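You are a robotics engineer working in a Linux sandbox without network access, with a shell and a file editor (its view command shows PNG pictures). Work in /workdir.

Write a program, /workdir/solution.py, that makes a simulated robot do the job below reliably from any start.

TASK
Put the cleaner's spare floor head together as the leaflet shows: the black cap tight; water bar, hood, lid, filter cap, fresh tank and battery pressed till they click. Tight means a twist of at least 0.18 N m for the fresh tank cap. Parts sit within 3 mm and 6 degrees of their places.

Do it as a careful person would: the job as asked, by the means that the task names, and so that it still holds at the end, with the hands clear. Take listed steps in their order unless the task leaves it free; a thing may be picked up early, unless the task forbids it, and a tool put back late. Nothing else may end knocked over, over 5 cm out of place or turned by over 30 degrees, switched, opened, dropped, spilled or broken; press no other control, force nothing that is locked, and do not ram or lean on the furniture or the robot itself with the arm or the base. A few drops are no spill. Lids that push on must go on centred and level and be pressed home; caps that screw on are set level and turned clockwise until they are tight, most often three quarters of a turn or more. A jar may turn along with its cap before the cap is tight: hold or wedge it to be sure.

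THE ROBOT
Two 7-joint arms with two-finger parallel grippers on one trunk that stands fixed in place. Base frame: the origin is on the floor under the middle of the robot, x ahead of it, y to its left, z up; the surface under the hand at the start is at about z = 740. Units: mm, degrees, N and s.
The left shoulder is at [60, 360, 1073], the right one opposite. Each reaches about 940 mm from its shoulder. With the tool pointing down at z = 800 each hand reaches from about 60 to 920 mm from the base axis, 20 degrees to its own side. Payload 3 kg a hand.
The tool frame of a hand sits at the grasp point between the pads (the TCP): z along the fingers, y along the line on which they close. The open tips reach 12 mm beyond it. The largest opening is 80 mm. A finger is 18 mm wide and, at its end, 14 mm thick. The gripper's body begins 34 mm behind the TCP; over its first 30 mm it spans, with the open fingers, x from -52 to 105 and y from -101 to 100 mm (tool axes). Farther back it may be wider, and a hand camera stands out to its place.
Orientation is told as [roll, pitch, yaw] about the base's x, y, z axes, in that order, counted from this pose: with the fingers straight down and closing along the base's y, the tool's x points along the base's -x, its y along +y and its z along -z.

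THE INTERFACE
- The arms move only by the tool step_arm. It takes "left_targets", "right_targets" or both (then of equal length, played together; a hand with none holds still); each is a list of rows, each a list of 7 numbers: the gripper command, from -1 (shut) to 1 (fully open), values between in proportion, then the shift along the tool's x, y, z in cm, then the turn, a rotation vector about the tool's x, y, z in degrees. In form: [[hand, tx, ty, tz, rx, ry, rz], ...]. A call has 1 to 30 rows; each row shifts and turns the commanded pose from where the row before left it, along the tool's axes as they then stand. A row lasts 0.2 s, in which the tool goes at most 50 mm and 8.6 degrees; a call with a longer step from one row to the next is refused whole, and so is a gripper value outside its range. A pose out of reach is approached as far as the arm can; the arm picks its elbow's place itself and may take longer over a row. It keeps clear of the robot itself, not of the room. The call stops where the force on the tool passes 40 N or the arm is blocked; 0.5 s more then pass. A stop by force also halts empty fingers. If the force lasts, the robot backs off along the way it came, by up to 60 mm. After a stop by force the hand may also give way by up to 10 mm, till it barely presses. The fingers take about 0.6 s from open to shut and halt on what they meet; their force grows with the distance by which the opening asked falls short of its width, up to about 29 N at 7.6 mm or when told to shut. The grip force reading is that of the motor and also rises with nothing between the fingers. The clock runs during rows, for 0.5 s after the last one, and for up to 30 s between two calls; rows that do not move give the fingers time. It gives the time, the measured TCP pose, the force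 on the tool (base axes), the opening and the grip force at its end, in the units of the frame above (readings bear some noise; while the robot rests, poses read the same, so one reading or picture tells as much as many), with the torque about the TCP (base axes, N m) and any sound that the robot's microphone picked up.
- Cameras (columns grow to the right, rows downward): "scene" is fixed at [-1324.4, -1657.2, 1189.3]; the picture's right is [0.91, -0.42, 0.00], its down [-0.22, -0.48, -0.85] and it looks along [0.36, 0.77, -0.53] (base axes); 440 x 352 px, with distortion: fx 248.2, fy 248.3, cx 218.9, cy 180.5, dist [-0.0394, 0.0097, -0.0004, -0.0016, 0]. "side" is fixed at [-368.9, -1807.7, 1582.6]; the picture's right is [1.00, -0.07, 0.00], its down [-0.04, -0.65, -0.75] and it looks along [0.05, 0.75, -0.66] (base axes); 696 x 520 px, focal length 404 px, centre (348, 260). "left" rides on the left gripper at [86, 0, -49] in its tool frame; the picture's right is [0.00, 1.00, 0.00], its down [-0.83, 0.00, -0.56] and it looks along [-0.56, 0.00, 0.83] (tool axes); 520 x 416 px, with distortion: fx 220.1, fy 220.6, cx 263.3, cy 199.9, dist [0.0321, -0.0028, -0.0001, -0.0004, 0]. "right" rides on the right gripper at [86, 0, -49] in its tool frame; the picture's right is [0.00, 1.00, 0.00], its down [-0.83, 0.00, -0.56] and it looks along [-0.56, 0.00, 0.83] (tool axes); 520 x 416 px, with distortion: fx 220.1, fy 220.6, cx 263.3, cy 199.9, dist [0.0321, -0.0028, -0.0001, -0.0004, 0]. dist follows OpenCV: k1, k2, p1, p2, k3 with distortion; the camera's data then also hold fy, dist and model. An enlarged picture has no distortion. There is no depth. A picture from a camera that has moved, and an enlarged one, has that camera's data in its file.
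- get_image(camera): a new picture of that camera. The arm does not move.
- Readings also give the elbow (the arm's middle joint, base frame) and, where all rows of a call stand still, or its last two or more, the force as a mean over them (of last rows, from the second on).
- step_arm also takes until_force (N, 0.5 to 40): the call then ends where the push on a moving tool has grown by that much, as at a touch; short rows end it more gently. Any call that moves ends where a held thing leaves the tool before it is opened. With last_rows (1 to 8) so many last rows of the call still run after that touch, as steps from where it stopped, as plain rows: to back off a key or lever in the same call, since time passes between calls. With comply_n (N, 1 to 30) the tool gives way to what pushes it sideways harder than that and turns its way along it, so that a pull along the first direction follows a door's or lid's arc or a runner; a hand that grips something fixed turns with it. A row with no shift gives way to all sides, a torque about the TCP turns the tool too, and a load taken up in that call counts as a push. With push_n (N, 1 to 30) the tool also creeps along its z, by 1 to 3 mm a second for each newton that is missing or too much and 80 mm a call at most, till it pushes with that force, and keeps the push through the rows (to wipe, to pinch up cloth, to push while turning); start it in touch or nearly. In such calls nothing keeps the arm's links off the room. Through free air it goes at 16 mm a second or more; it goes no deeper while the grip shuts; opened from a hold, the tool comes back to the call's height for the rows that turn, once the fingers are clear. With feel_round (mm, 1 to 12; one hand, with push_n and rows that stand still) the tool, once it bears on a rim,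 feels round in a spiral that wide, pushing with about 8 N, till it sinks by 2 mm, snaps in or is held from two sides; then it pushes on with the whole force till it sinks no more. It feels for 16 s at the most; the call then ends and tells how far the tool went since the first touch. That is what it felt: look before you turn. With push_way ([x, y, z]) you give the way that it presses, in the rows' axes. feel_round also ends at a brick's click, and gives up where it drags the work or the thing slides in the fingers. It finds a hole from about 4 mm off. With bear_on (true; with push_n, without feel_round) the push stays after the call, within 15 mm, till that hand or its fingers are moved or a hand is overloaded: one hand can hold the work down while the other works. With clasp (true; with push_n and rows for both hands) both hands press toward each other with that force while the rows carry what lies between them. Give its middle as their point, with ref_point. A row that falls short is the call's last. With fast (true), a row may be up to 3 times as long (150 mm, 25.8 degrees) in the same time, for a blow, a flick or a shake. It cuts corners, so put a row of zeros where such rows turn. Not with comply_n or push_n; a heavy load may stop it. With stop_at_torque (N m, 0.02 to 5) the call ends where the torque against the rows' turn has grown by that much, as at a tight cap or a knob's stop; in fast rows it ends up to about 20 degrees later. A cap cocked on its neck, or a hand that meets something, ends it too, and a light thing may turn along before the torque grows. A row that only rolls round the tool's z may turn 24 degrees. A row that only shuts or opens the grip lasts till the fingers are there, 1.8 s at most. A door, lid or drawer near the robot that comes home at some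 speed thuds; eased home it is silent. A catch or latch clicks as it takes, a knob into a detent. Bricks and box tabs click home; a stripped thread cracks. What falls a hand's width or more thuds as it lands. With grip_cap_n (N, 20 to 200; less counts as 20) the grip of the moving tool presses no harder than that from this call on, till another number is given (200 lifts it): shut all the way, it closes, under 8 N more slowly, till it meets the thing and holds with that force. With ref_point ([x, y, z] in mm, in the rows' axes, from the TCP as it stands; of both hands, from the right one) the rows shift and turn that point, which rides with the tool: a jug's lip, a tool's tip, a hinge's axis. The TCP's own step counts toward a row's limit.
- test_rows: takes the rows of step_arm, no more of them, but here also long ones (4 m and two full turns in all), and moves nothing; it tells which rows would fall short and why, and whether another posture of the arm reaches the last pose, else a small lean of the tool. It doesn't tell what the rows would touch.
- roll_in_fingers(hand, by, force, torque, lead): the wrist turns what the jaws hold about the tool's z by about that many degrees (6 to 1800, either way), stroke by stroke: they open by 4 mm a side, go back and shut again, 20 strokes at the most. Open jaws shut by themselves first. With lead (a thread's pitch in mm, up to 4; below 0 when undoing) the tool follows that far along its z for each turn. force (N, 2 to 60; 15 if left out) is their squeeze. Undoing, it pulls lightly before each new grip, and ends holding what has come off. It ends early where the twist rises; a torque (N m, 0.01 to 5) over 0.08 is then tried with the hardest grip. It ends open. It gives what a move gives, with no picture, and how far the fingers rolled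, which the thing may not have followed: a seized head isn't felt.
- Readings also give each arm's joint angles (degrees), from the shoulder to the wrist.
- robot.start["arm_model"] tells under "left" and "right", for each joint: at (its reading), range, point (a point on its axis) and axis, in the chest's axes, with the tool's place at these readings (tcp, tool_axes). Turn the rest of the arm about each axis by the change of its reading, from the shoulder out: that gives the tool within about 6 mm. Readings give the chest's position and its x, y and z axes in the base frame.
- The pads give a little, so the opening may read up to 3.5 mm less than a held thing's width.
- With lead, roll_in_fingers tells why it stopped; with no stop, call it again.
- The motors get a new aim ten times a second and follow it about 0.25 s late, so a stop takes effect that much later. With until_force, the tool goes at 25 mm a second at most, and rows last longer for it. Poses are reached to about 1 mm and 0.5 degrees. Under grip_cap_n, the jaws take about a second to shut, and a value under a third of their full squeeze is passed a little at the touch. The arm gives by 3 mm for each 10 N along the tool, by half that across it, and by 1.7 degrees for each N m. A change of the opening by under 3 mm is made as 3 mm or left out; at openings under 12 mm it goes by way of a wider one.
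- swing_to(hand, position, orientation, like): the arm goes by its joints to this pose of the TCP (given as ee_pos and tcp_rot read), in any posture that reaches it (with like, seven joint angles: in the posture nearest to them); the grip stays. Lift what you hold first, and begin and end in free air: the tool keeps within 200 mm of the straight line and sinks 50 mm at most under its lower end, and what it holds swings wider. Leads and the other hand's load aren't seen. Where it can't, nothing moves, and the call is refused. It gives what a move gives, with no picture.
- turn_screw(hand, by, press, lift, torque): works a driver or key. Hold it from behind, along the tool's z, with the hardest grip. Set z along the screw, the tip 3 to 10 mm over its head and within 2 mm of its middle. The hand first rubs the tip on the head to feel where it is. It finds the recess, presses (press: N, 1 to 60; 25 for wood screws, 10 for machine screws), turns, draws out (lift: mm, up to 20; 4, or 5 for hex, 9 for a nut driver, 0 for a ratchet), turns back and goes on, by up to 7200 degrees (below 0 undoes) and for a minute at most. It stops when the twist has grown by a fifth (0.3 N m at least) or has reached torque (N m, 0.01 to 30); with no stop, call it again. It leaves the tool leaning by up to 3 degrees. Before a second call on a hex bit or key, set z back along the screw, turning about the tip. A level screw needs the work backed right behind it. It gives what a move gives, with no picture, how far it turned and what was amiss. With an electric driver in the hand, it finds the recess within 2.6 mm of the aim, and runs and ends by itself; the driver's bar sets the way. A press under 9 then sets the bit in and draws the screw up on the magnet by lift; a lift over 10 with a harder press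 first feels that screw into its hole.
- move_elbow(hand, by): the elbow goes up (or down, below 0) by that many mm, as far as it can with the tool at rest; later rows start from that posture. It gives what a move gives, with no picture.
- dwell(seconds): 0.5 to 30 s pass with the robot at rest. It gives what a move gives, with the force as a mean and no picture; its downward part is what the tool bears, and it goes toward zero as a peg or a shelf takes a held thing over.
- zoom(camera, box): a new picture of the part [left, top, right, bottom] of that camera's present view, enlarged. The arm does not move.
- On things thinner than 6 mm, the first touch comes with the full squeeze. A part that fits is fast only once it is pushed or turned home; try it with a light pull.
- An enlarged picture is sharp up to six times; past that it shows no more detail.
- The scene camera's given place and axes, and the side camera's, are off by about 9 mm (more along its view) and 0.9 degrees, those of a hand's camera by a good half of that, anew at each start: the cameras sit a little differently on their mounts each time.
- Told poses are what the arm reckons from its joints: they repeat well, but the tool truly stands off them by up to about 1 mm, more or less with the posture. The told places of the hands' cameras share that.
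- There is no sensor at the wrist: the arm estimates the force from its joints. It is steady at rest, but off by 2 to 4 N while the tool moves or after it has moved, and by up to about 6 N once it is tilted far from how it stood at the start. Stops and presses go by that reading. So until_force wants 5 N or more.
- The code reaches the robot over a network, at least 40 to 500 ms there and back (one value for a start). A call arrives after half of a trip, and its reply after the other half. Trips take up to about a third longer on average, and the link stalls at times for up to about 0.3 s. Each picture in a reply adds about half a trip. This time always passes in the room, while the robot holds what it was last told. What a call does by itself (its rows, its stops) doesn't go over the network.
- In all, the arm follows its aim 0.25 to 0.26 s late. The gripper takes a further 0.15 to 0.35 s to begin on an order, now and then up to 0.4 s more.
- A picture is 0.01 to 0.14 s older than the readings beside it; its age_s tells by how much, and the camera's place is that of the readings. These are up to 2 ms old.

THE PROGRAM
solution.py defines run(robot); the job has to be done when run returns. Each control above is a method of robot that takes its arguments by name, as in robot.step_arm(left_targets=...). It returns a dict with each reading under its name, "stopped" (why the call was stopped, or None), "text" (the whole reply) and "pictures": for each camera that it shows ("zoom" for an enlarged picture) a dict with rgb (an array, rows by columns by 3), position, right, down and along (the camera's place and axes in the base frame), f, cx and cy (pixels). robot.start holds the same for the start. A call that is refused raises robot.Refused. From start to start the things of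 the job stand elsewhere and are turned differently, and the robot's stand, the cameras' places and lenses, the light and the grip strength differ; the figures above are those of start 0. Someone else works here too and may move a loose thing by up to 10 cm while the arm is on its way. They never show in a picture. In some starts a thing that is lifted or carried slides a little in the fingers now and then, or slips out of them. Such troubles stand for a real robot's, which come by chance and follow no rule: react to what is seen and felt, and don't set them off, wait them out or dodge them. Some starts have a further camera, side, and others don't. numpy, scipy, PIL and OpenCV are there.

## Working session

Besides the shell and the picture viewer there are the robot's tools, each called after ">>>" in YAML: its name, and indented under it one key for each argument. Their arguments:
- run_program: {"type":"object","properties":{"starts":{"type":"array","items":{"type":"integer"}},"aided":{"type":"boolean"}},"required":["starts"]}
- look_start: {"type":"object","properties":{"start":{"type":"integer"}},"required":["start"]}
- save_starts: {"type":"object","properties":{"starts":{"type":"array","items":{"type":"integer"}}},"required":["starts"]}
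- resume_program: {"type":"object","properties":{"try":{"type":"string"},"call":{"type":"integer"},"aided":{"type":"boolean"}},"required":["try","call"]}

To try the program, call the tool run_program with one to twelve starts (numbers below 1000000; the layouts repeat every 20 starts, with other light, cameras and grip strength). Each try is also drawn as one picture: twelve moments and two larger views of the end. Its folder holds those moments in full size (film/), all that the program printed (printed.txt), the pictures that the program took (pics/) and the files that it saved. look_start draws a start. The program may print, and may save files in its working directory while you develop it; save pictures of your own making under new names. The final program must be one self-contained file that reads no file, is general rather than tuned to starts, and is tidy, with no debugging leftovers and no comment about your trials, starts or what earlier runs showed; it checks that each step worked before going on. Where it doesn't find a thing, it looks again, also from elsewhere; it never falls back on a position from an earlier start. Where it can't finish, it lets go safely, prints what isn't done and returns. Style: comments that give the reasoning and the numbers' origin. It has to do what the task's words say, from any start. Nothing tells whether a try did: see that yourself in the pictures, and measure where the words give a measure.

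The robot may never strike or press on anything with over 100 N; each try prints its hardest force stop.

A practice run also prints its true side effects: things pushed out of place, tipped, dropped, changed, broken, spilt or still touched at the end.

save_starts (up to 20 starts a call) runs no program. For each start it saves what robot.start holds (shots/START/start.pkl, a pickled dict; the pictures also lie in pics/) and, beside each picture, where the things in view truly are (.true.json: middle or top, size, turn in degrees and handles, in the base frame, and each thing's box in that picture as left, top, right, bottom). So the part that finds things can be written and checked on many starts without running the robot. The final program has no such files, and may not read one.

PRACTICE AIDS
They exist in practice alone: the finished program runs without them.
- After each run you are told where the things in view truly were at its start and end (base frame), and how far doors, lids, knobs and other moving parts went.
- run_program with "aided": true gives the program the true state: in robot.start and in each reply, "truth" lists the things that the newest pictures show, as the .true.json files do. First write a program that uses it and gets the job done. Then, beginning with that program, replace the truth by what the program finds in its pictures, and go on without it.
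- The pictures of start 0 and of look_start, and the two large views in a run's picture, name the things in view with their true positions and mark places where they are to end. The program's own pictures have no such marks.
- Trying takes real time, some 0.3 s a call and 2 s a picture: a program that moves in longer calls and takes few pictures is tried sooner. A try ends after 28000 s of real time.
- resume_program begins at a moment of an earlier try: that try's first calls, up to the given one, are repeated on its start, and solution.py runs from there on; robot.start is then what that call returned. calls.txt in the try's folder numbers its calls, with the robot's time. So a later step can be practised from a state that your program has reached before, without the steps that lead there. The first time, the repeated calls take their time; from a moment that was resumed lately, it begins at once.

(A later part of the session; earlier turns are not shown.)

```bash
cd /workdir && cat src/4_arm.py
```

```text
# -------------------------------------------------------------------------------------------------- arms

STILL = [0] * 6
GIVE_ALONG, GIVE_ACROSS = .3, .15       # mm that the arm gives for each N, from the task
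FOLDED = 255                            # from shoulder to wrist, with the elbow 7 degrees short of its limit
ASKEW = 80                              # twisted near a right angle, the arm can no longer be untwisted in place


class Trouble(Exception):
    """Something went otherwise than planned. The step is planned anew from what is known now."""


class Dropped(Trouble):
    """The fingers are empty, though they were not opened."""


class Unfinished(Exception):
    """The job cannot be taken further."""


class Rig:
    """The robot, its newest readings, and a count of the catches that are heard to take or to let go."""

    def __init__(self, robot):
        self.robot, self.now, self.clicks = robot, dict(robot.start), 0

    def call(self, control, **arguments):
        try:
            reply = getattr(self.robot, control)(**arguments)
        except self.robot.Refused as refusal:
            raise Trouble(f'a call was refused ({refusal})') from refusal
        self.now.update(reply)
        heard = str(reply.get('heard', ''))
        self.clicks += len(re.findall('snap|click', heard)) - len(re.findall('pop', heard))
        return reply


class Arm:
    def __init__(self, rig, name):
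        self.rig, self.name = rig, name
        model = rig.now['arm_model'][name]
        chest = pose(rig.now['chest position'], np.transpose(rig.now['chest axes']))
        self.home, self.limits = np.array(model['at']), np.array(model['range'])
        self.pivots, self.axes = apply(chest, model['point']), unit(np.array(model['axis']) @ chest[:3, :3].T)
        self.home_tool = chest @ pose(model['tcp'], Rotation.from_matrix(np.transpose(model['tool_axes'])).as_matrix())
        self.shoulder, self.roll_sign = self.pivots[0], np.sign(self.axes[6] @ self.home_tool[:3, 2])
        self.lens, self.mount, self.cast = View(rig.now['pictures'][name]), MOUNT, None
        self.aim, self.opening, self.load = self.pose, 80.0, None

    def read(self, what):
        return np.array(self.rig.now[f'{self.name}_{what}'])

    @property
    def pose(self):
        return pose(self.read('ee_pos'), turn('xyz', self.read('tcp_rot')) @ DOWN)

    def forward(self, joints):
        """The tool's pose at these joint angles, and each joint's pivot and axis."""
        rotation, offset, pivots, axes = LEVEL, np.zeros(3), [], []
        for pivot, axis, change in zip(self.pivots, self.axes, joints - self.home):
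            pivots.append(rotation @ pivot + offset)
            axes.append(rotation @ axis)
            rotation = rotation @ spin(axis * change)
            offset = pivots[-1] - rotation @ pivot
        return pose(offset, rotation) @ self.home_tool, np.array(pivots), np.array(axes)

    def solve(self, tool, joints=None):
        """Joint angles for a pose, elbow up and 5 degrees inside the limits, or None. The robot picks its
        own; these tell what is in reach, and which way round the wrist has to roll. They are sought from
        the given ones, or else by way of the upright hand, as the arm travels."""
        fresh = joints is None
        if fresh and leans(tool):
            joints = self.solve(upright(tool))
            return None if joints is None else self.solve(tool, joints)
        if fresh:
            joints = self.home.copy()
            wanted, given = ((x[:2, 3] - self.shoulder[:2]) @ [1, 1j] for x in (tool, self.home_tool))
            joints[0] += np.angle(wanted / given, deg=True) * self.axes[0, 2]
            x = self.forward(joints)[0][:3, :3].T @ tool[:3, 0]
            joints[6] += np.degrees(np.arctan2(x[1], x[0])) * self.roll_sign
        joints, (low, high) = np.array(joints, float), self.limits.T + [[5], [-5]]
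        ease = np.array([1, 1, .4, 1, .7, 1, 1])        # the joints that swing the elbow are spared
        for _ in range(30):
            now, pivots, axes = self.forward(joints)
            error = np.r_[tool[:3, 3] - now[:3, 3], 3 * rotvec(tool[:3, :3] @ now[:3, :3].T)]
            if abs(error).max() < .5:
                joints[6] -= 360 * ((joints[6] - low[6]) // 360) * fresh
                return joints if low[6] <= joints[6] < high[6] else None
            slopes = np.r_[np.radians(np.cross(axes, now[:3, 3] - pivots)).T, 3 * axes.T] * ease
            step = ease * (slopes.T @ np.linalg.solve(slopes @ slopes.T + .05 * np.eye(6), error))
            joints += step * min(1, 20 / abs(step).max())
            joints[:6] = np.clip(joints[:6], low[:6], high[:6])
        return None

    def span(self, tool):
        """How far the wrist is from the shoulder when the tool is at a pose."""
        wrist, shoulder = apply(inv(self.home_tool), self.pivots[5]), apply(inv(tool), self.shoulder)
        return np.hypot(norm(shoulder[:2]) - norm(wrist[:2]), shoulder[2] - wrist[2])

    def unfolded(self, tool, span=FOLDED):
        """The pose, moved outward if it is so near the shoulder that the arm would have to twist for it."""
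        for _ in range(6):
            tool = shifted(tool, max(span - self.span(tool), 0) * unit((tool[:3, 3] - self.shoulder) * [1, 1, 0]))
        return tool

    def send(self, rows, **options):
        """Run rows of (shift in mm, turn). Gives the reason if they were stopped."""
        stopped = None
        for first in range(0, len(rows), 30):
            batch = np.array(rows[first:first + 30], float)
            targets = [[self.opening / 40 - 1, *row] for row in (batch / [10, 10, 10, 1, 1, 1]).tolist()]
            stopped = self.rig.call('step_arm', **{self.name + '_targets': targets}, **options)['stopped']
            for row in batch:
                self.aim = self.aim @ nudge(row)
            self.follow_aim(stopped, options)
            if stopped:
                break
        # Empty jaws run shut, unless they were asked only to nip something soft.
        if self.load and (self.read('grip_width') < 3 or self.read('finger_force') < 1):
            raise Dropped('it slipped from the fingers')
        return stopped

    def follow_aim(self, stopped, options):
        """Rows count from the commanded pose, which is not told. The measured one scatters about it by
        half a mm, so it is reckoned from the rows and only drawn towards the readings."""
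        miss = inv(self.aim) @ self.pose
        if 'push_n' in options and not stopped:
            self.aim = self.pose if 'feel_round' in options else self.aim
            self.aim[2, 3] = self.pose[2, 3] - GIVE_ALONG * self.read('force')[2]
        elif stopped or distance(self.aim, self.pose) > 2 or angle(self.aim, self.pose) > 1.5:
            self.aim = self.pose
        else:
            self.aim = self.aim @ nudge(.3 * np.r_[miss[:3, 3], rotvec(miss[:3, :3])])

    def route(self, *poses, step=35):
        """Poses along the way, at most step mm and 8.3 degrees apart (8.6 are allowed). The way is
        straight from pose to pose, but bends round the shoulder."""
        joints, route = self.read('joint angles'), [poses[0]]
        for start, goal in zip(poses, poses[1:]):
            way, roll = goal[:3, 3] - start[:3, 3], 0
            if angle(start, goal) > 20 or norm(way[:2]) > 100:
                # The wrist has less than a full turn, so the shorter way round is not always open.
                there = self.solve(goal)
                if there is not None:
                    roll, joints = (there[6] - joints[6]) * self.roll_sign, there
            rest = rotvec(start[:3, :3].T @ goal[:3, :3] @ turn('z', -roll))
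            least = int(max(norm(way) / step, norm(rest + [0, 0, roll]) / 7.5)) + 1
            for count in range(least, least + 100):
                leg = [pose(start[:3, 3] + t * way, start[:3, :3] @ spin(rest * t) @ spin([0, 0, roll * t]))
                       for t in np.linspace(0, 1, count + 1)]
                if norm(way[:2]) > 50:
                    leg = [self.unfolded(tool, min(FOLDED, self.span(start), self.span(goal))) for tool in leg]
                if all(angle(a, b) < 8.3 and distance(a, b) <= step for a, b in zip(leg, leg[1:])):
                    break
            route += leg[1:]
        return route

    def go(self, *goals, step=35, **options):
        route = self.route(self.aim, *goals, step=step)
        moves = [inv(a) @ b for a, b in zip(route, route[1:])]
        return self.send([[*move[:3, 3], *rotvec(move[:3, :3])] for move in moves], **options)

    @property
    def twist(self):
        """How far the upper arm is turned about itself: the more, the farther the elbow hangs to one side."""
        return abs(self.read('joint angles')[2])

    def lift_elbow(self):
        """The elbow drifts aside on long ways. Left so, it swings right round and sinks towards the table."""
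        if 22 < self.twist < ASKEW:
            self.rig.call('move_elbow', hand=self.name, by=300)

    def swing_to(self, goal):
        """Go to a pose in free air by the joints, to end with the elbow up."""
        orientation = Rotation.from_matrix(goal[:3, :3] @ DOWN).as_euler('xyz', degrees=True)
        self.rig.call('swing_to', hand=self.name, position=goal[:3, 3].tolist(), orientation=orientation.tolist(),
                      like=self.solve(goal).tolist())
        self.aim = self.pose

    def settle(self, goal):
        """Go to a pose and make good what is missed sideways. Steps under half a mm are lost in the joints."""
        for _ in range(4):
            self.go(*[goal] * 4)        # the last rows stand still, and let the arm come to rest
            if norm((goal - self.pose)[:2, 3]) < .6:
                break
            self.aim[:2, 3] = self.pose[:2, 3]

    def lower(self, goal, step=5):
        """Go to a pose below, or until something is touched. Gives the height that is left.
        8 N is safely more than the force reading errs by."""
        self.go(goal, step=step, until_force=8)
        return self.pose[2, 3] - goal[2, 3]

    def rise(self, height):
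        self.go(lifted(self.aim, height), step=10)

    def draw_out(self, height):
        """Lift the load out of a seat, unless it holds with more than 10 N. Tells whether it came."""
        start = self.pose
        if not self.go(lifted(start, height), step=5, until_force=10):
            return True
        self.lower(start)
        return False

    def grip(self, opening, squeeze=200):
        """Set the jaws. A squeeze of 200 N means all that they have; with less they also shut more slowly."""
        self.opening = float(np.clip(opening, 0, 80))
        if self.send([STILL] * 3, grip_cap_n=squeeze):      # a stop by force halts the fingers too
            self.send([STILL] * 3)

    def look(self, points=None):
        """A picture from the hand's camera, enlarged about the points if that gains anything."""
        size, place, window = self.lens.size, self.pose @ self.mount, None
        if points is not None:
            self.lens.pose = place
            pixels = np.clip(self.lens.project(points), 0, size)
            share = max(((np.ptp(pixels, axis=0) + 20) / size).max(), .2)
            if share < .85:
                corner = np.clip((pixels.min(0) + pixels.max(0) - share * size) / 2, 0, size - share * size)
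                window = [*corner, *(corner + share * size)]
        view = View(self.picture(window), place, self.cast)
        # The fingers and the near face of the body hide what is behind them.
        for bounds in hand_boxes(self.read('grip_width'))[:9] + [-1, 1]:
            view.blank(apply(self.pose, np.clip(corners(bounds), [-99, -75, -45], [99, 75, 99])))
        if self.cast is None:
            self.cast = view.cast = view.colour_cast()
        return view

    def picture(self, window=None):
        if window is None:
            return self.rig.call('get_image', camera=self.name)['pictures'][self.name]
        return self.rig.call('zoom', camera=self.name, box=[round(x) for x in window])['pictures']['zoom']

    def calibrate(self):
        """Find the camera's place from the fingers, nearly shut and wide open, in the picture's lower half."""
        shots, (width, height) = [], self.lens.size
        for opening, lefts in ((20, [.26]), (80, [0, .52])):
            self.grip(opening)
            for left in lefts:
                window = [left * width, .52 * height, (left + .48) * width, height]
                shots.append((View(self.picture(window)), self.read('grip_width')))
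        self.mount, met = find_mount(shots)
        say('mount', self.name, show(inv(MOUNT) @ self.mount), round(met, 2))  #DEV
        return met > .6
```

```bash
cd /workdir && cat src/5_parts.py; sed -n 1,330p src/6_job.py
```

```text
# ------------------------------------------------------------------------------------- parts and leaflet

@dataclass
class Grip:
    tool: np.ndarray        # the tool's pose in the part's frame
    width: float
    gap: float              # room between each pad and the part on the way down
    cost: float
    slant: tuple = (0, 0)   # the hand comes turned so far about its x and z; the jaws then set the part square

    @property
    def span(self):
        """The part's width as the slanted pads meet it."""
        return self.width + abs(np.sin(np.radians(self.slant))) @ [24, 18]


PADS = 6                    # the pads touch this far beyond the TCP: their ends hold, and the body stays high
SLIGHT, LEANING, FROM_A_FACE, ANY_WAY = (0, -15, 15), (0, -15, 15, -30, 30), (0, 180), range(-180, 180, 15)


def grips(contact, across, width, leans=SLIGHT, gap=7, cost=0):
    """Grips that close along an axis of the part on a point, leaning about that line by each angle."""
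    closing = dict(x=turn('z', 90), y=LEVEL, z=turn('x', 90))[across]
    ways = [closing @ turn('z', yaw) @ DOWN @ turn('y', lean) for lean in leans for yaw in (0, 180)]
    return [Grip(pose(contact, way) @ pose((0, 0, -PADS)), width, gap, cost) for way in ways]


def slanted(choice):
    """Grips for a part that stands too close to something for the hand to come square to it."""
    return [replace(grip, slant=(roll, skew), cost=grip.cost + np.hypot(roll, skew) / 5)
            for roll in LEANING for skew in SLIGHT if roll or skew for grip in choice]


ON_SIDE, ON_FLANK, ON_OTHER_FLANK, UPSIDE_DOWN = turn('x', 90), turn('y', 90), turn('y', -90), turn('x', 180)


@dataclass
class Kind:
    name: str
    fold: int = 1           # ways round in which it fits alike; 0 for any
    grips: tuple = ()
    mouth: float = 0        # how far above its place it first meets its seat
    drops: tuple = (0,)     # heights above its place at which to let go, where the fingers cannot follow it in
    press: tuple = ()       # where fingertips can press it down, and their opening
    latches: bool = False   # it clicks home
    spare: tuple = ()       # grips for shifting it or standing it up
    lies: tuple = ()        # other ways in which it may be found lying
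    falls: tuple = ()       # and after a fall


# In the order of search: large things first, since what is found is ruled out for the rest.
KINDS = dict(
    chassis=Kind('chassis'),
    leaflet=Kind('leaflet'),
    hood=Kind('hood', 1, grips((0, 0, 30.5), 'y', 20, LEANING), 14, press=((0, 0, 38), 0), latches=True,
              falls=[UPSIDE_DOWN]),
    bar=Kind('water bar', 2, grips((0, 0, 21.5), 'y', 14.2), 11, press=((0, 0, 24), 0), latches=True,
             spare=grips((78, 0, 17.3), 'z', 13.3, FROM_A_FACE), falls=[ON_SIDE]),
    roller=Kind('roller', 2, grips((0, 0, 2), 'y', 46, gap=6), 32, (13, 15, 17), press=((0, 0, 23), 0)),
    basket=Kind('basket', 2, grips((0, 0, 54), 'y', 9.8), 76, press=((0, 0, 66), 0),
                spare=grips((0, 0, 54), 'y', 9.8, ANY_WAY) + grips((0, 0, 54), 'x', 9.8, ANY_WAY), falls=[ON_FLANK]),
    float=Kind('float', 0, grips((0, 0, 14), 'y', 32), 72, (36, 45),
               spare=grips((0, 0, 14), 'y', 32, ANY_WAY), falls=[ON_SIDE]),
    foam=Kind('foam filter', 0, grips((0, 0, 18), 'y', 34.6), 12.3, (2, 4), press=((0, 0, 22), 0),
              spare=grips((0, 0, 15), 'y', 34.6, ANY_WAY), falls=[ON_SIDE]),
    comb=Kind('comb', 2, grips((0, 0, 24), 'y', 8, gap=6), 10, (5, 7), press=((0, 0, 28), 0),
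              spare=grips((38, 3, 14), 'z', 28, FROM_A_FACE) + grips((38, -3, 14), 'z', 28, FROM_A_FACE)
              + grips((38, 0, 24), 'y', 8), falls=[ON_SIDE]),
    sieve=Kind('sieve', 0, grips((0, 0, 18), 'y', 32.8), 15, (4.5,), press=((0, 0, 23), 14),
               spare=grips((0, 0, 19), 'y', 32.8, ANY_WAY) + grips((0, 0, 12), 'y', 32.8, ANY_WAY, cost=1),
               falls=[turn('x', 79), UPSIDE_DOWN]),
    filter_cap=Kind('filter cap', 0, grips((0, 0, 15), 'y', 49.4), 22, press=((0, 0, 27), 0), latches=True,
                    spare=grips((0, 0, 17), 'y', 49.4, ANY_WAY) + grips((0, 0, 10), 'y', 49.4, ANY_WAY),
                    falls=[ON_SIDE, UPSIDE_DOWN]),
    # From its flank the tank can be stood up only by its neck: its length is more than the jaws span.
    fresh=Kind('fresh tank', 1, grips((0, 0, 58), 'x', 51.4, LEANING), 18, press=((0, 10, 70), 0), latches=True,
               spare=grips((0, -23, 82), 'y', 33.6, ANY_WAY) + grips((0, 0, 45), 'x', 51.4, ANY_WAY)
               + grips((0, 8, 35), 'z', 70, ANY_WAY, gap=5),
               lies=[ON_FLANK, ON_OTHER_FLANK], falls=[ON_SIDE, turn('x', -90)]),
    battery=Kind('battery', 2, grips((0, 0, 45), 'y', 60.2), 14, (17.5, 21), press=((0, 0, 48), 0), latches=True,
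                 spare=grips((0, 0, 30), 'y', 60.2, ANY_WAY) + grips((0, 0, 30), 'x', 44.2, ANY_WAY),
                 falls=[ON_FLANK, ON_SIDE, UPSIDE_DOWN]),
    lid=Kind('lid', 2, grips((0, 0, 22), 'y', 41.8) + grips((0, 0, 22), 'x', 41.8), 6, press=((0, 0, 27), 22),
             latches=True, spare=grips((0, 0, 11), 'x', 56, ANY_WAY), falls=[UPSIDE_DOWN]),
    dirty=Kind('dirty tank', 2, grips((0, 0, 64), 'x', 56, LEANING), 18,
               spare=grips((0, 0, 50), 'x', 56, ANY_WAY), falls=[ON_FLANK, ON_SIDE]),
    cap=Kind('black cap', 0, grips((0, 0, 15), 'y', 42), 14, (6,),
             spare=grips((0, 0, 17), 'y', 42, ANY_WAY) + grips((0, 0, 9), 'y', 42, ANY_WAY),
             falls=[ON_SIDE, UPSIDE_DOWN]),
    wheel=Kind('wheel', 2, grips((0, 0, 14.5), 'x', 16, [0], gap=9), 14, (4, 7, 10, 13, 16), press=((0, 0, 22), 0),
               spare=grips((0, 0, 0), 'y', 44, ANY_WAY), falls=[turn('y', -68)]))

# The leaflet's steps: the part, its place in the chassis' frame, and the part that it sits in. The models'
# own frames give what the leaflet asks besides: teeth up, the hood's stripe and the tank's neck to the front.
STEPS = [('wheel', (92, 116, 22.5), None), ('wheel', (-92, 116, 22.5), None),
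         ('roller', (68, -102, 25), None), ('roller', (-68, -102, 25), None),
         ('comb', (68, -67, 22), None), ('comb', (-68, -67, 22), None),
         ('bar', (0, -38, 24), None), ('hood', (0, -94.3, 40), None),
         ('dirty', (92, 32, 22), None), ('basket', (92, 32, 26), 'dirty'), ('float', (92, 32, 29.8), 'basket'),
         ('lid', (92, 32, 94), 'dirty'), ('foam', (92, 32, 109), 'lid'), ('filter_cap', (92, 32, 109.5), 'lid'),
         ('fresh', (-92, 32, 22), None), ('sieve', (-92, 9, 94.6), 'fresh'), ('cap', (-92, 9, 103.5), 'fresh'),
         ('battery', (0, 14, 22), None)]
PITCH = 3.0                 # of the cap's thread; the place above is where the cap rests before it is turned


class Part:
    def __init__(self, key):
        self.key, self.kind, self.model = key, KINDS[key], MODELS[key]
        self.pose = None            # None while its place is not known
        self.seat = None            # its pose in the chassis' frame, once it is fitted
        self.score = 0              # how well it matched when it was first found
        self.just_found = False     # by a search since the hand last went for it
        self.ruled_out = []         # places where it was taken to be, and was not

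    def points(self, every=1):
        return apply(self.pose, self.model.skin[::every])

    @property
    def middle(self):
        return apply(self.pose, self.model.middle)

    @property
    def floor(self):
        """How low the hand may go beside it: to a tray's floor, or lower if the part lies on the bare table."""
        return np.clip(self.points()[:, 2].min(), TABLE, TABLE + TRAY)

    def flips(self, place):
        """Its poses that fill the same box and that it can rest in. From afar these look alike."""
        middle = pose(self.model.middle)
        flips = [place @ middle @ pose(rotation=turn(axis, 180)) @ inv(middle)
                 for axis in ('xyz' if self.kind.fold == 1 else 'x')]
        return [flip for flip in flips if flip[2, 2] > -.7 or any(rest is UPSIDE_DOWN for rest in self.kind.falls)]

    def twins(self, place):
        """The poses that come to the same as this one."""
        if self.key in ('wheel', 'roller'):
            level = unit(np.cross(UP, place[:3, 0]))
            place = pose(place[:3, 3], np.c_[place[:3, 0], level, np.cross(place[:3, 0], level)])
        return [place @ pose(rotation=turn('xz', [roll, yaw])) for roll in (LEANING if self.key == 'wheel' else [0])
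                for yaw in np.linspace(0, 360, self.kind.fold or 24, endpoint=False)]

    def turn_between(self, a, b):
        """The least turn, as a vector, from pose a to pose b or a twin of it."""
        if self.key in ('wheel', 'roller'):
            return swing(a[:3, 0], b[:3, 0] * np.sign(a[:3, 0] @ b[:3, 0]))
        if self.kind.fold == 0:
            return swing(a[:3, 2], b[:3, 2])
        return min((rotvec(twin[:3, :3] @ a[:3, :3].T) for twin in self.twins(b)), key=norm)

    def tools_for(self, grip):
        """The tool poses for a grip, with the jaws level: they set a slightly rolled part straight."""
        tools = []
        for tool in (twin @ grip.tool for twin in self.twins(self.pose)):
            if abs(tool[2, 1]) < .4:
                level = spin(swing(tool[:3, 1], unit(tool[:3, 1] * [1, 1, 0]))) @ tool[:3, :3]
                tools.append(pose(apply(tool, (0, 0, PADS)), level @ turn('xz', grip.slant)) @ pose((0, 0, -PADS)))
        return tools

    def standing(self, xy, rotation):
        """Its pose when it rests on the table in this orientation."""
        skin = self.model.skin @ rotation.T
        return pose(np.r_[xy - (rotation @ self.model.middle)[:2], TABLE - skin[:, 2].min()], rotation)


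@dataclass
class Plan:
    cost: float
    part: Part
    arm: Arm
    grip: Grip
    pick: np.ndarray        # the tool's poses
    place: np.ndarray
    onward: 'Plan' = None   # the other arm's share, if that takes the part over in the air


@dataclass
class Load:
    part: Part
    pose: np.ndarray        # in the tool's frame
    width: float
    origin: np.ndarray      # where it was taken from

    def tool_at(self, tool, place):
        """The tool's pose, nearest to the given one, that brings the part to a place."""
        now = tool @ self.pose
        return pose(place[:3, 3], spin(self.part.turn_between(now, place)) @ now[:3, :3]) @ inv(self.pose)


# ----------------------------------------------------------------------------------------------- the job

SURVEY = dict(left=[(480, 100), (690, 100), (690, 450), (480, 450)], right=[(480, -250), (690, -250)])
WORK_TOP = (230, -560), (1020, 700)     # all that the arms reach, and room for the leaflet behind it
TALLEST = 92                            # the top of the tallest loose part, over the table
MEETING = (450, 0, 1040)                # before the chest, where level hands still pass over the assembly
STROKE = 30                             # degrees that the cap is turned in one grip
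OFF_PLACE, OFF_TURN = 3, 5              # beyond these a part is not in its place; the task allows 3 and 6


class Job:
    def __init__(self, robot):
        self.rig = Rig(robot)
        self.arms = [Arm(self.rig, name) for name in ('left', 'right')]
        counts = [key for key, _, _ in STEPS]
        self.parts = [Part(key) for key in KINDS for _ in range(counts.count(key) or 1)]
        self.chassis = self.parts[0]
        self.failed = []            # tool poses at which the present step went wrong
        self.laid = None            # the arm that has let go of a part in its seat, and that part
        self.clicks_due = 0         # the count of clicks once the present step is done
        self.ground = None          # points on the things as they stood: between those there is table

    # ---- what is where

    def cloud(self, but=(), near=None):
        """Points on all known things, or on those within a hand's reach of a place."""
        known = [part for part in self.parts if part.pose is not None and part not in but]
        points = np.concatenate([np.zeros((0, 3))] + [part.points(1 if part.key == 'leaflet' else 3) for part in known])
        return points if near is None else points[norm(points[:, :2] - near[:2], axis=1) < 320]

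    def loose(self, key=None):
        return [part for part in self.parts if part.kind.grips and part.seat is None and key in (None, part.key)]

    def fitted(self):
        return [part for part in self.parts if part is self.chassis or part.seat is not None]

    def move_chassis(self, place):
        self.chassis.pose = place
        for part in self.fitted()[1:]:
            part.pose = place @ part.seat

    # ---- getting about

    def cross(self, arm, goal):
        """Up, over and down, no higher than is needed to pass 20 mm above all that lies by the way.
        Tells whether the arm got there with its elbow up."""
        start, way = arm.aim, goal[:2, 3] - arm.aim[:2, 3]
        body = corners(hand_boxes(80)).reshape(-1, 3)
        if arm.load:
            body = np.r_[body, apply(arm.load.pose, arm.load.part.model.skin[::50])]
        height, ends = -np.inf, [start, goal]
        if (leans(start) or leans(goal)) and (norm(way) > 100 or angle(start, goal) > 30):
            ends[1:1] = map(upright, (start, goal))     # a leaning hand taken round would swing the elbow down
        if norm(way) > 15 or angle(start, goal) > 10:
            points = self.cloud([arm.load.part] if arm.load else [])
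            aside = cKDTree([tool[:2, 3] for tool in arm.route(start, goal, step=15)]).query(points[:, :2])[0]
            order = np.argsort(aside)
            # On a longer way any loose part may have been put there since it was seen.
            tops = np.maximum.accumulate(np.r_[TABLE + (TALLEST - 10 if norm(way) > 60 else 20), points[order, 2]])
            rolls = range(0, 360, 45) if angle(start, goal) > 30 else [0]
            body = np.concatenate([body @ (end[:3, :3] @ turn('z', roll)).T for end in ends for roll in rolls])
            height = (tops[np.searchsorted(aside[order], norm(body[:, :2], axis=1) + 15)] + 20 - body[:, 2]).max()
        over = [lifted(end, max(height - end[2, 3], 0)) for end in ends]
        stopped = arm.go(*[b for a, b in zip([start] + over, over) if not np.allclose(a, b, atol=.01)], goal, goal)
        if stopped:
            self.failed.append(goal)
            raise Trouble(stopped)
        arm.lift_elbow()
        return distance(arm.pose, goal) < 5 and angle(arm.pose, goal) < 4 and arm.twist < ASKEW

    def travel(self, arm, goal):
        """Go to a pose. If the arm gets into a twist on the way, set it right and go once more."""
        if not self.cross(arm, goal):
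            say('TROUBLE twist', arm.read('joint angles').round(), show(goal))  #DEV
            self.park(arm, untwist=True)
            if not self.cross(arm, goal):
                self.failed.append(goal)
                raise Trouble('the arm does not get there')

    def park(self, arm, untwist=False):
< truncated lines 269-272 >
        except Trouble:
            there = False
            arm.rise(goal[2, 3] - arm.aim[2, 3])
        if untwist or not there:
            arm.swing_to(goal)

    def make_way_for(self, arm):
        for other in self.arms:
            if other is not arm:
                self.park(other)

    def within_reach(self, arm, tool):
        """A pose for looking, shifted as far as the arm's reach and the things about it demand."""
        back = 15 * unit((arm.shoulder - tool[:3, 3]) * [1, 1, 0])
        points = self.cloud([arm.load.part] if arm.load else [], tool[:3, 3])
        for _ in range(25):
            tool = arm.unfolded(tool)
            if clearance(tool, 80, points) < 10:
                tool = shifted(tool, back + 15 * UP)
            elif arm.span(tool) > 2 * FOLDED and arm.solve(shifted(tool, -back)) is None:
                tool = shifted(tool, back)
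            else:
                break
        return tool

    # ---- finding things

    def look_down(self, arm, xy, height):
        """A picture from over a point. Leaning the hand by 24 degrees leaves the camera 10 off the vertical."""
        rotation = turn('y', 24) @ DOWN
        arm.opening = arm.opening if arm.load else 80
        self.travel(arm, self.within_reach(arm, pose([*xy, height] - rotation @ MOUNT[:3, 3], rotation)))
        if arm.mount is MOUNT and not arm.calibrate():
            arm.go(arm.aim @ pose(rotation=turn('z', 30)))      # in other light, against another background
            arm.calibrate()
        view = arm.look()
        if arm.load:
            view.blank(apply(arm.pose @ arm.load.pose, arm.load.part.model.skin[::10]))
        return view

    def survey(self, offset=(0, 0)):
        """Pictures of the whole work top, from where the hand still passes over the leaflet."""
        views = []
        for arm in self.arms:
            self.make_way_for(arm)
            views += [self.look_down(arm, np.add(xy, offset), 1110) for xy in SURVEY[arm.name]]
        return views

    @staticmethod
    def match(model, place, views, spread, reach, fine, hiding=None):
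        """Fit a model. Gives its pose, the share of edges met, and a score that counts its colours too."""
        move, met = fit([(model, place)], views, spread, reach, fine, hiding)
        return move @ place, met, met * (colour_match(model, move @ place, views) + .2)

    def best_find(self, part, model, sweep, fallen=False):
        """The likeliest pose of a thing in a sweep, where no other is known to stand, and its score."""
        free = np.ones((2, *sweep.shape), np.uint8)         # on the table, and on the chassis
        built = self.fitted()
        for other in self.parts:
            if other.pose is not None and other is not part and not (part is self.chassis and other in built):
                for layer in free[:1 if other in built else 2]:
                    layer[sweep.covered(other.points(7), margin=1)] = 0
        for place in part.ruled_out:
            free[:, norm(sweep.xy - place[:2], axis=2) < 12] = 0
        floor = TABLE + {'chassis': 8, 'leaflet': 0}.get(part.key, TRAY - 1)
        # The leaflet faces the robot; half a turn of a twofold part shows all that there is to see.
        upright = (-140, -40) if part.key == 'leaflet' else (0, {0: 0, 1: 360, 2: 180}[part.kind.fold])
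        rests = [LEVEL, *part.kind.lies, *(part.kind.falls if fallen else ())]
        ways = [(rest, level) for rest in rests for level in ((0, 1) if fallen else (0,))]
        scans = [sweep.scan(model, rest, TABLE + 22 if level else floor, upright if rest is LEVEL else (0, 360))
                 for rest, level in ways]
        scores = np.array([score * (free[1] > free[0] if level else free[0])
                           for (score, _), (_, level) in zip(scans, ways)])
        finds, top = [(0, None)], scores.max()
        for _ in range(6 if fallen else 3):
            way, i, j = np.unravel_index(scores.argmax(), scores.shape)
            score, place = scores[way, i, j], scans[way][1](i, j)
            if score <= max(.6 * top, 0):
                break
            scores[way, max(i - 4, 0):i + 5, max(j - 4, 0):j + 5] = 0
            tilt, yaw = 6 if fallen else 1.5, min(10, 300 / norm(model.size))
            # Only its stripe tells the hood's front from its back.
            for guess in [place, place @ pose(rotation=turn('z', 180))][:2 if part.key == 'hood' else 1]:
                found, _, quality = self.match(model, guess, sweep.views, (3, 3, 2, tilt, tilt, yaw), 8, .6)
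                # Things mostly stand as they are fitted, and some look much the same upside down.
                finds.append((quality * score ** .5 * (1 if ways[way][0] is LEVEL else .87), found))
        return max(finds, key=lambda find: find[0])

    def find_all(self, parts, fallen=False, offset=(0, 0)):
        """Search the whole work top for these parts. Gives the last one's score."""
        sweep, score = Sweep(self.survey(offset), *WORK_TOP), 0
        for part in parts:
            part.pose = None
        for part in parts:
            score, part.pose = self.best_find(part, part.model, sweep, fallen)
            part.score = part.score or score
        say('found', *[f'{p.key}:{p.score:.2f}' for p in parts])  #DEV
        for view in sweep.views: debug('survey', view, [(p.model, p.pose) for p in parts if p.pose is not None])  #DEV
        return score

    def sweep_round(self, arm, place):
        """Three nearer pictures about a place. A thing may have been moved by 100 mm, or have rolled."""
        self.make_way_for(arm)
        views = [self.look_down(arm, place[:2] + offset, 1030) for offset in ((-10, -70), (90, 0), (-10, 70))]
        return Sweep(views, place[:2] - 240, place[:2] + 240)

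    def find_again(self, arm, part, fallen=False):
        """Look for a part about where it last was; failing that, everywhere and lying any way."""
        sweep = self.sweep_round(arm, part.middle)
        score, part.pose = self.best_find(part, part.model, sweep, fallen)
        enough = max(.6 * part.score, .11)      # chance likenesses score up to about 0.1
        if score < enough and not fallen:
            score, part.pose = self.best_find(part, part.model, sweep, True)
        say(' again', part.key, round(score, 2), part.pose is not None and show(part.pose))  #DEV
        for view in sweep.views[:2] * (part.pose is not None): debug('again', view, [(part.model, part.pose)])  #DEV
        if score < enough and self.find_all([part], True, (-40, 50)) < enough:
            part.ruled_out = part.ruled_out[-1:]        # it may have been ruled out where it is
        part.just_found = True

    def find_chassis_again(self, arm):
        built = [solid.at(part.seat[:3, 3], part.seat[:3, :3])
                 for part in self.fitted()[1:] for solid in part.model.solids]
        sweep = self.sweep_round(arm, self.chassis.middle)
        score, place = self.best_find(self.chassis, Model(self.chassis.model.solids + built, 1.5), sweep)
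        say(' chassis again', round(score, 2), show(inv(self.chassis.pose) @ place))  #DEV
        if score < .1:
            raise Trouble('the chassis is not to be seen')
        self.move_chassis(place)

    def look_over(self, arm, part, near, unlike=None):
        """A close picture of a part, with the hand 75 mm over it and turned as near as may be to a pose.
        A long part goes across the picture, so that both its ends show."""
        spot = np.r_[part.middle[:2], max(part.points(10)[:, 2].max() + 75, TABLE + TALLEST + 20)]
        yaws = np.arange(0, 360, 30) + np.degrees(np.arctan2(-near[0, 1], near[1, 1]))
        if part.model.size[0] > 99:
            yaws = np.degrees(np.arctan2(part.pose[1, 0], part.pose[0, 0])) + np.array([90, -90, 60, -60, 120, -120])
        tools = [arm.unfolded(pose(spot, turn('z', yaw) @ DOWN)) for yaw in yaws]
        tools = [tool for tool in tools if unlike is None or angle(tool, unlike) > 75]
        points = self.cloud((), spot)
        options = [(angle(tool, near) / 100 + 3 * abs(tool[:3, 0] @ part.pose[:3, 0]) * (part.model.size[0] > 99), tool)
                   for tool in tools if clearance(tool, 80, points) > 5]
        tool = self.easiest(arm, options, 0)[1]
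        arm.opening = 80
        self.travel(arm, self.within_reach(arm, min(tools, key=lambda t: angle(t, near))) if tool is None else tool)
        return arm.look(np.r_[part.points(20), part.middle + (CORNERS - .5) * [110, 110, 0]])

    def sight(self, arm, part, near):
        """Make sure of a part just before it is taken, for it may have been moved."""
        model, believed, just_found, part.just_found = part.model, part.pose, part.just_found, False
        views, hiding = [self.look_over(arm, part, near)], self.cloud([part], part.middle)
        place, met, score = self.match(model, believed, views, (3, 3, 1, 1, 1, 3), 8, .3, hiding)
        if part.key == 'hood' or just_found or place[2, 2] < .7:
            ways = [(place, met, score)]
            ways += [self.match(model, flip, views, (3, 3, 1, 1, 1, 2), 8, .3, hiding) for flip in part.flips(place)]
            merits = [its_score * explained(model, way, views[0]) * (its_met > .36) for way, its_met, its_score in ways]
            say(' flips', [(round(f[0][2, 2]), round(float(f[1]), 2), round(float(f[2]), 2)) for f in ways], np.round(merits, 2))  #DEV
            if max(merits) > 1.15 * merits[0]:
                part.pose = ways[np.argmax(merits)][0]
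                raise Trouble('it lies the other way round')
        # Pushed along its length a part still meets most edges, but its colour is missing at one end.
        long = model.size.argmax()
        along, end = model.skin[:, long], min(20, model.size[long] / 5)
        ends = [colour_match(model, place, views, region)
                for region in (along < along.min() + end, along > along.max() - end)]
        whole = model.size[long] < 70 or min(ends) > .4 * colour_match(model, place, views)
        say(' seen', show(inv(believed) @ place), round(met, 2), round(score, 2), np.round(ends, 2))  #DEV
        debug('pick ' + part.key, views[0], [(model, place)])  #DEV
        if met > .36 and score > .17 and whole and distance(place, believed) < 5:
            part.pose = place
        elif not just_found or met < .28:
            if just_found:
                part.ruled_out.append(part.middle)
            self.find_again(arm, part)
            raise Trouble('it is not where it was')
        return views

    def sight_chassis(self, view, about):
        """Correct the chassis' pose by all of the assembly that shows. Gives the share met and the shift."""
        hiding, things = self.cloud((), about), [(part.model, part.pose) for part in self.fitted()]
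        move, met = fit(things, [view], (2, 2, .7, .2, .2, 1), 6, .2, hiding, pose(about))
        self.move_chassis(move @ self.chassis.pose)
        debug('assembly', view, [(p.model, p.pose) for p in self.fitted()], hiding)  #DEV
        return met, norm(apply(move, about) - about)

    # ---- planning

    def easiest(self, arm, options, headroom):
        """Of (cost, tool pose) options, the cheapest once the arm's strain is added: a long reach, a wrist
        near the end of its roll, and a twisted arm. It has to reach so much higher too."""
        best = np.inf, None
        for cost, tool in sorted(options, key=lambda option: option[0]):
            if cost >= best[0]:
                break
            joints = arm.solve(tool)
            if joints is not None and arm.solve(lifted(tool, headroom), joints) is not None:
                cost += (max(0, norm(tool[:2, 3] - arm.shoulder[:2]) - 550) / 150) ** 2
                cost += ((joints[6] - arm.limits[6].mean()) / 160) ** 4 + (joints[4] / 55) ** 4 + (joints[2] / 20) ** 4
                cost += 15 * sum(norm(tool[:2, 3] - bad[:2, 3]) < 30 and angle(tool, bad) < 12 for bad in self.failed)
                best = min(best, (cost, tool), key=lambda option: option[0])
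        return best

    @staticmethod
    def with_room(options, opening, points, floor=TABLE + TRAY):
        """The options at which the hand fits and leans by 63 degrees at most. Tightness and lean cost more."""
        rated = [(cost, tool, clearance(tool, opening, points, floor)) for cost, tool in options if tool[2, 2] < -.45]
        return [(cost + 12 / room + 20 * (1 + tool[2, 2]), tool) for cost, tool, room in rated if room > .5]

    def plan(self, part, goals, choice, ignoring=()):
        """The best way to take a part to one of some (cost, pose) goals in one grip, or None."""
        if not goals:
            return None
        here, there = (self.cloud([part, *ignoring], apply(at, part.model.middle)) for at in (part.pose, goals[0][1]))
        plans = []
        for grip in choice[::1 if part.kind.fold == 1 else 2]:      # a twin stands for the hand turned round
            places = [(cost, goal @ grip.tool) for cost, goal in goals if (goal @ grip.tool)[2, 2] < -.45]
            picks = places and self.with_room([(0, tool) for tool in part.tools_for(grip)], grip.span + 3, here)
            if picks and grip.span < 75 and gap_to_points(grip.tool, grip.width + 7, part.model.skin[::3]) > .5:
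                places = self.with_room(places, grip.width + 6, there)
                for arm in self.arms:
                    a, pick = self.easiest(arm, picks, 90)
                    b, place = self.easiest(arm, places, part.kind.mouth + 40)
                    if np.isfinite(a + b):
                        plans.append(Plan(a + b + grip.cost, part, arm, grip, pick, place))
        return min(plans, key=lambda plan: plan.cost, default=None)

    def plan_fitting(self, part, seat, ignoring=()):
        drops, twins = part.kind.drops, part.twins(self.chassis.pose @ seat)
        goals = [(.3 * (drop - drops[0]), lifted(twin, drop)) for drop in drops for twin in twins]
        return self.plan(part, goals, part.kind.grips, ignoring)

    def free_spots(self, part, sweep, count=5):
        """Some places, well apart, where the table or a tray is bare and flat enough to set a part on."""
        radius, half_width = norm(part.model.size[:2]) / 2, part.model.size[:2].min() / 2
        room = cKDTree(self.cloud([part])[::5, :2]).query(sweep.xy)[0]
        span = int(2 * min(radius, 60) / sweep.CELL) + 3
        rough = cv2.dilate(cv2.blur(abs(sweep.edges(1, None)).astype(np.float32), (3, 3)), np.ones((span, span)))
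        cost = 10 * rough + 20 / np.clip(room - radius, 10, 80) + np.maximum(radius + 10 - room, 0) / 15
        cost += norm(sweep.xy - self.chassis.middle[:2], axis=2) / 400
        cost[~sweep.covered(self.ground) | (room < half_width + 15)] = np.inf
        for _ in range(count):
            if np.isfinite(cost.min()):
                spot = sweep.xy[np.unravel_index(cost.argmin(), cost.shape)]
                cost[norm(sweep.xy - spot, axis=2) < 90] = np.inf
                yield spot

    def stands(self, part, spot, rest):
```

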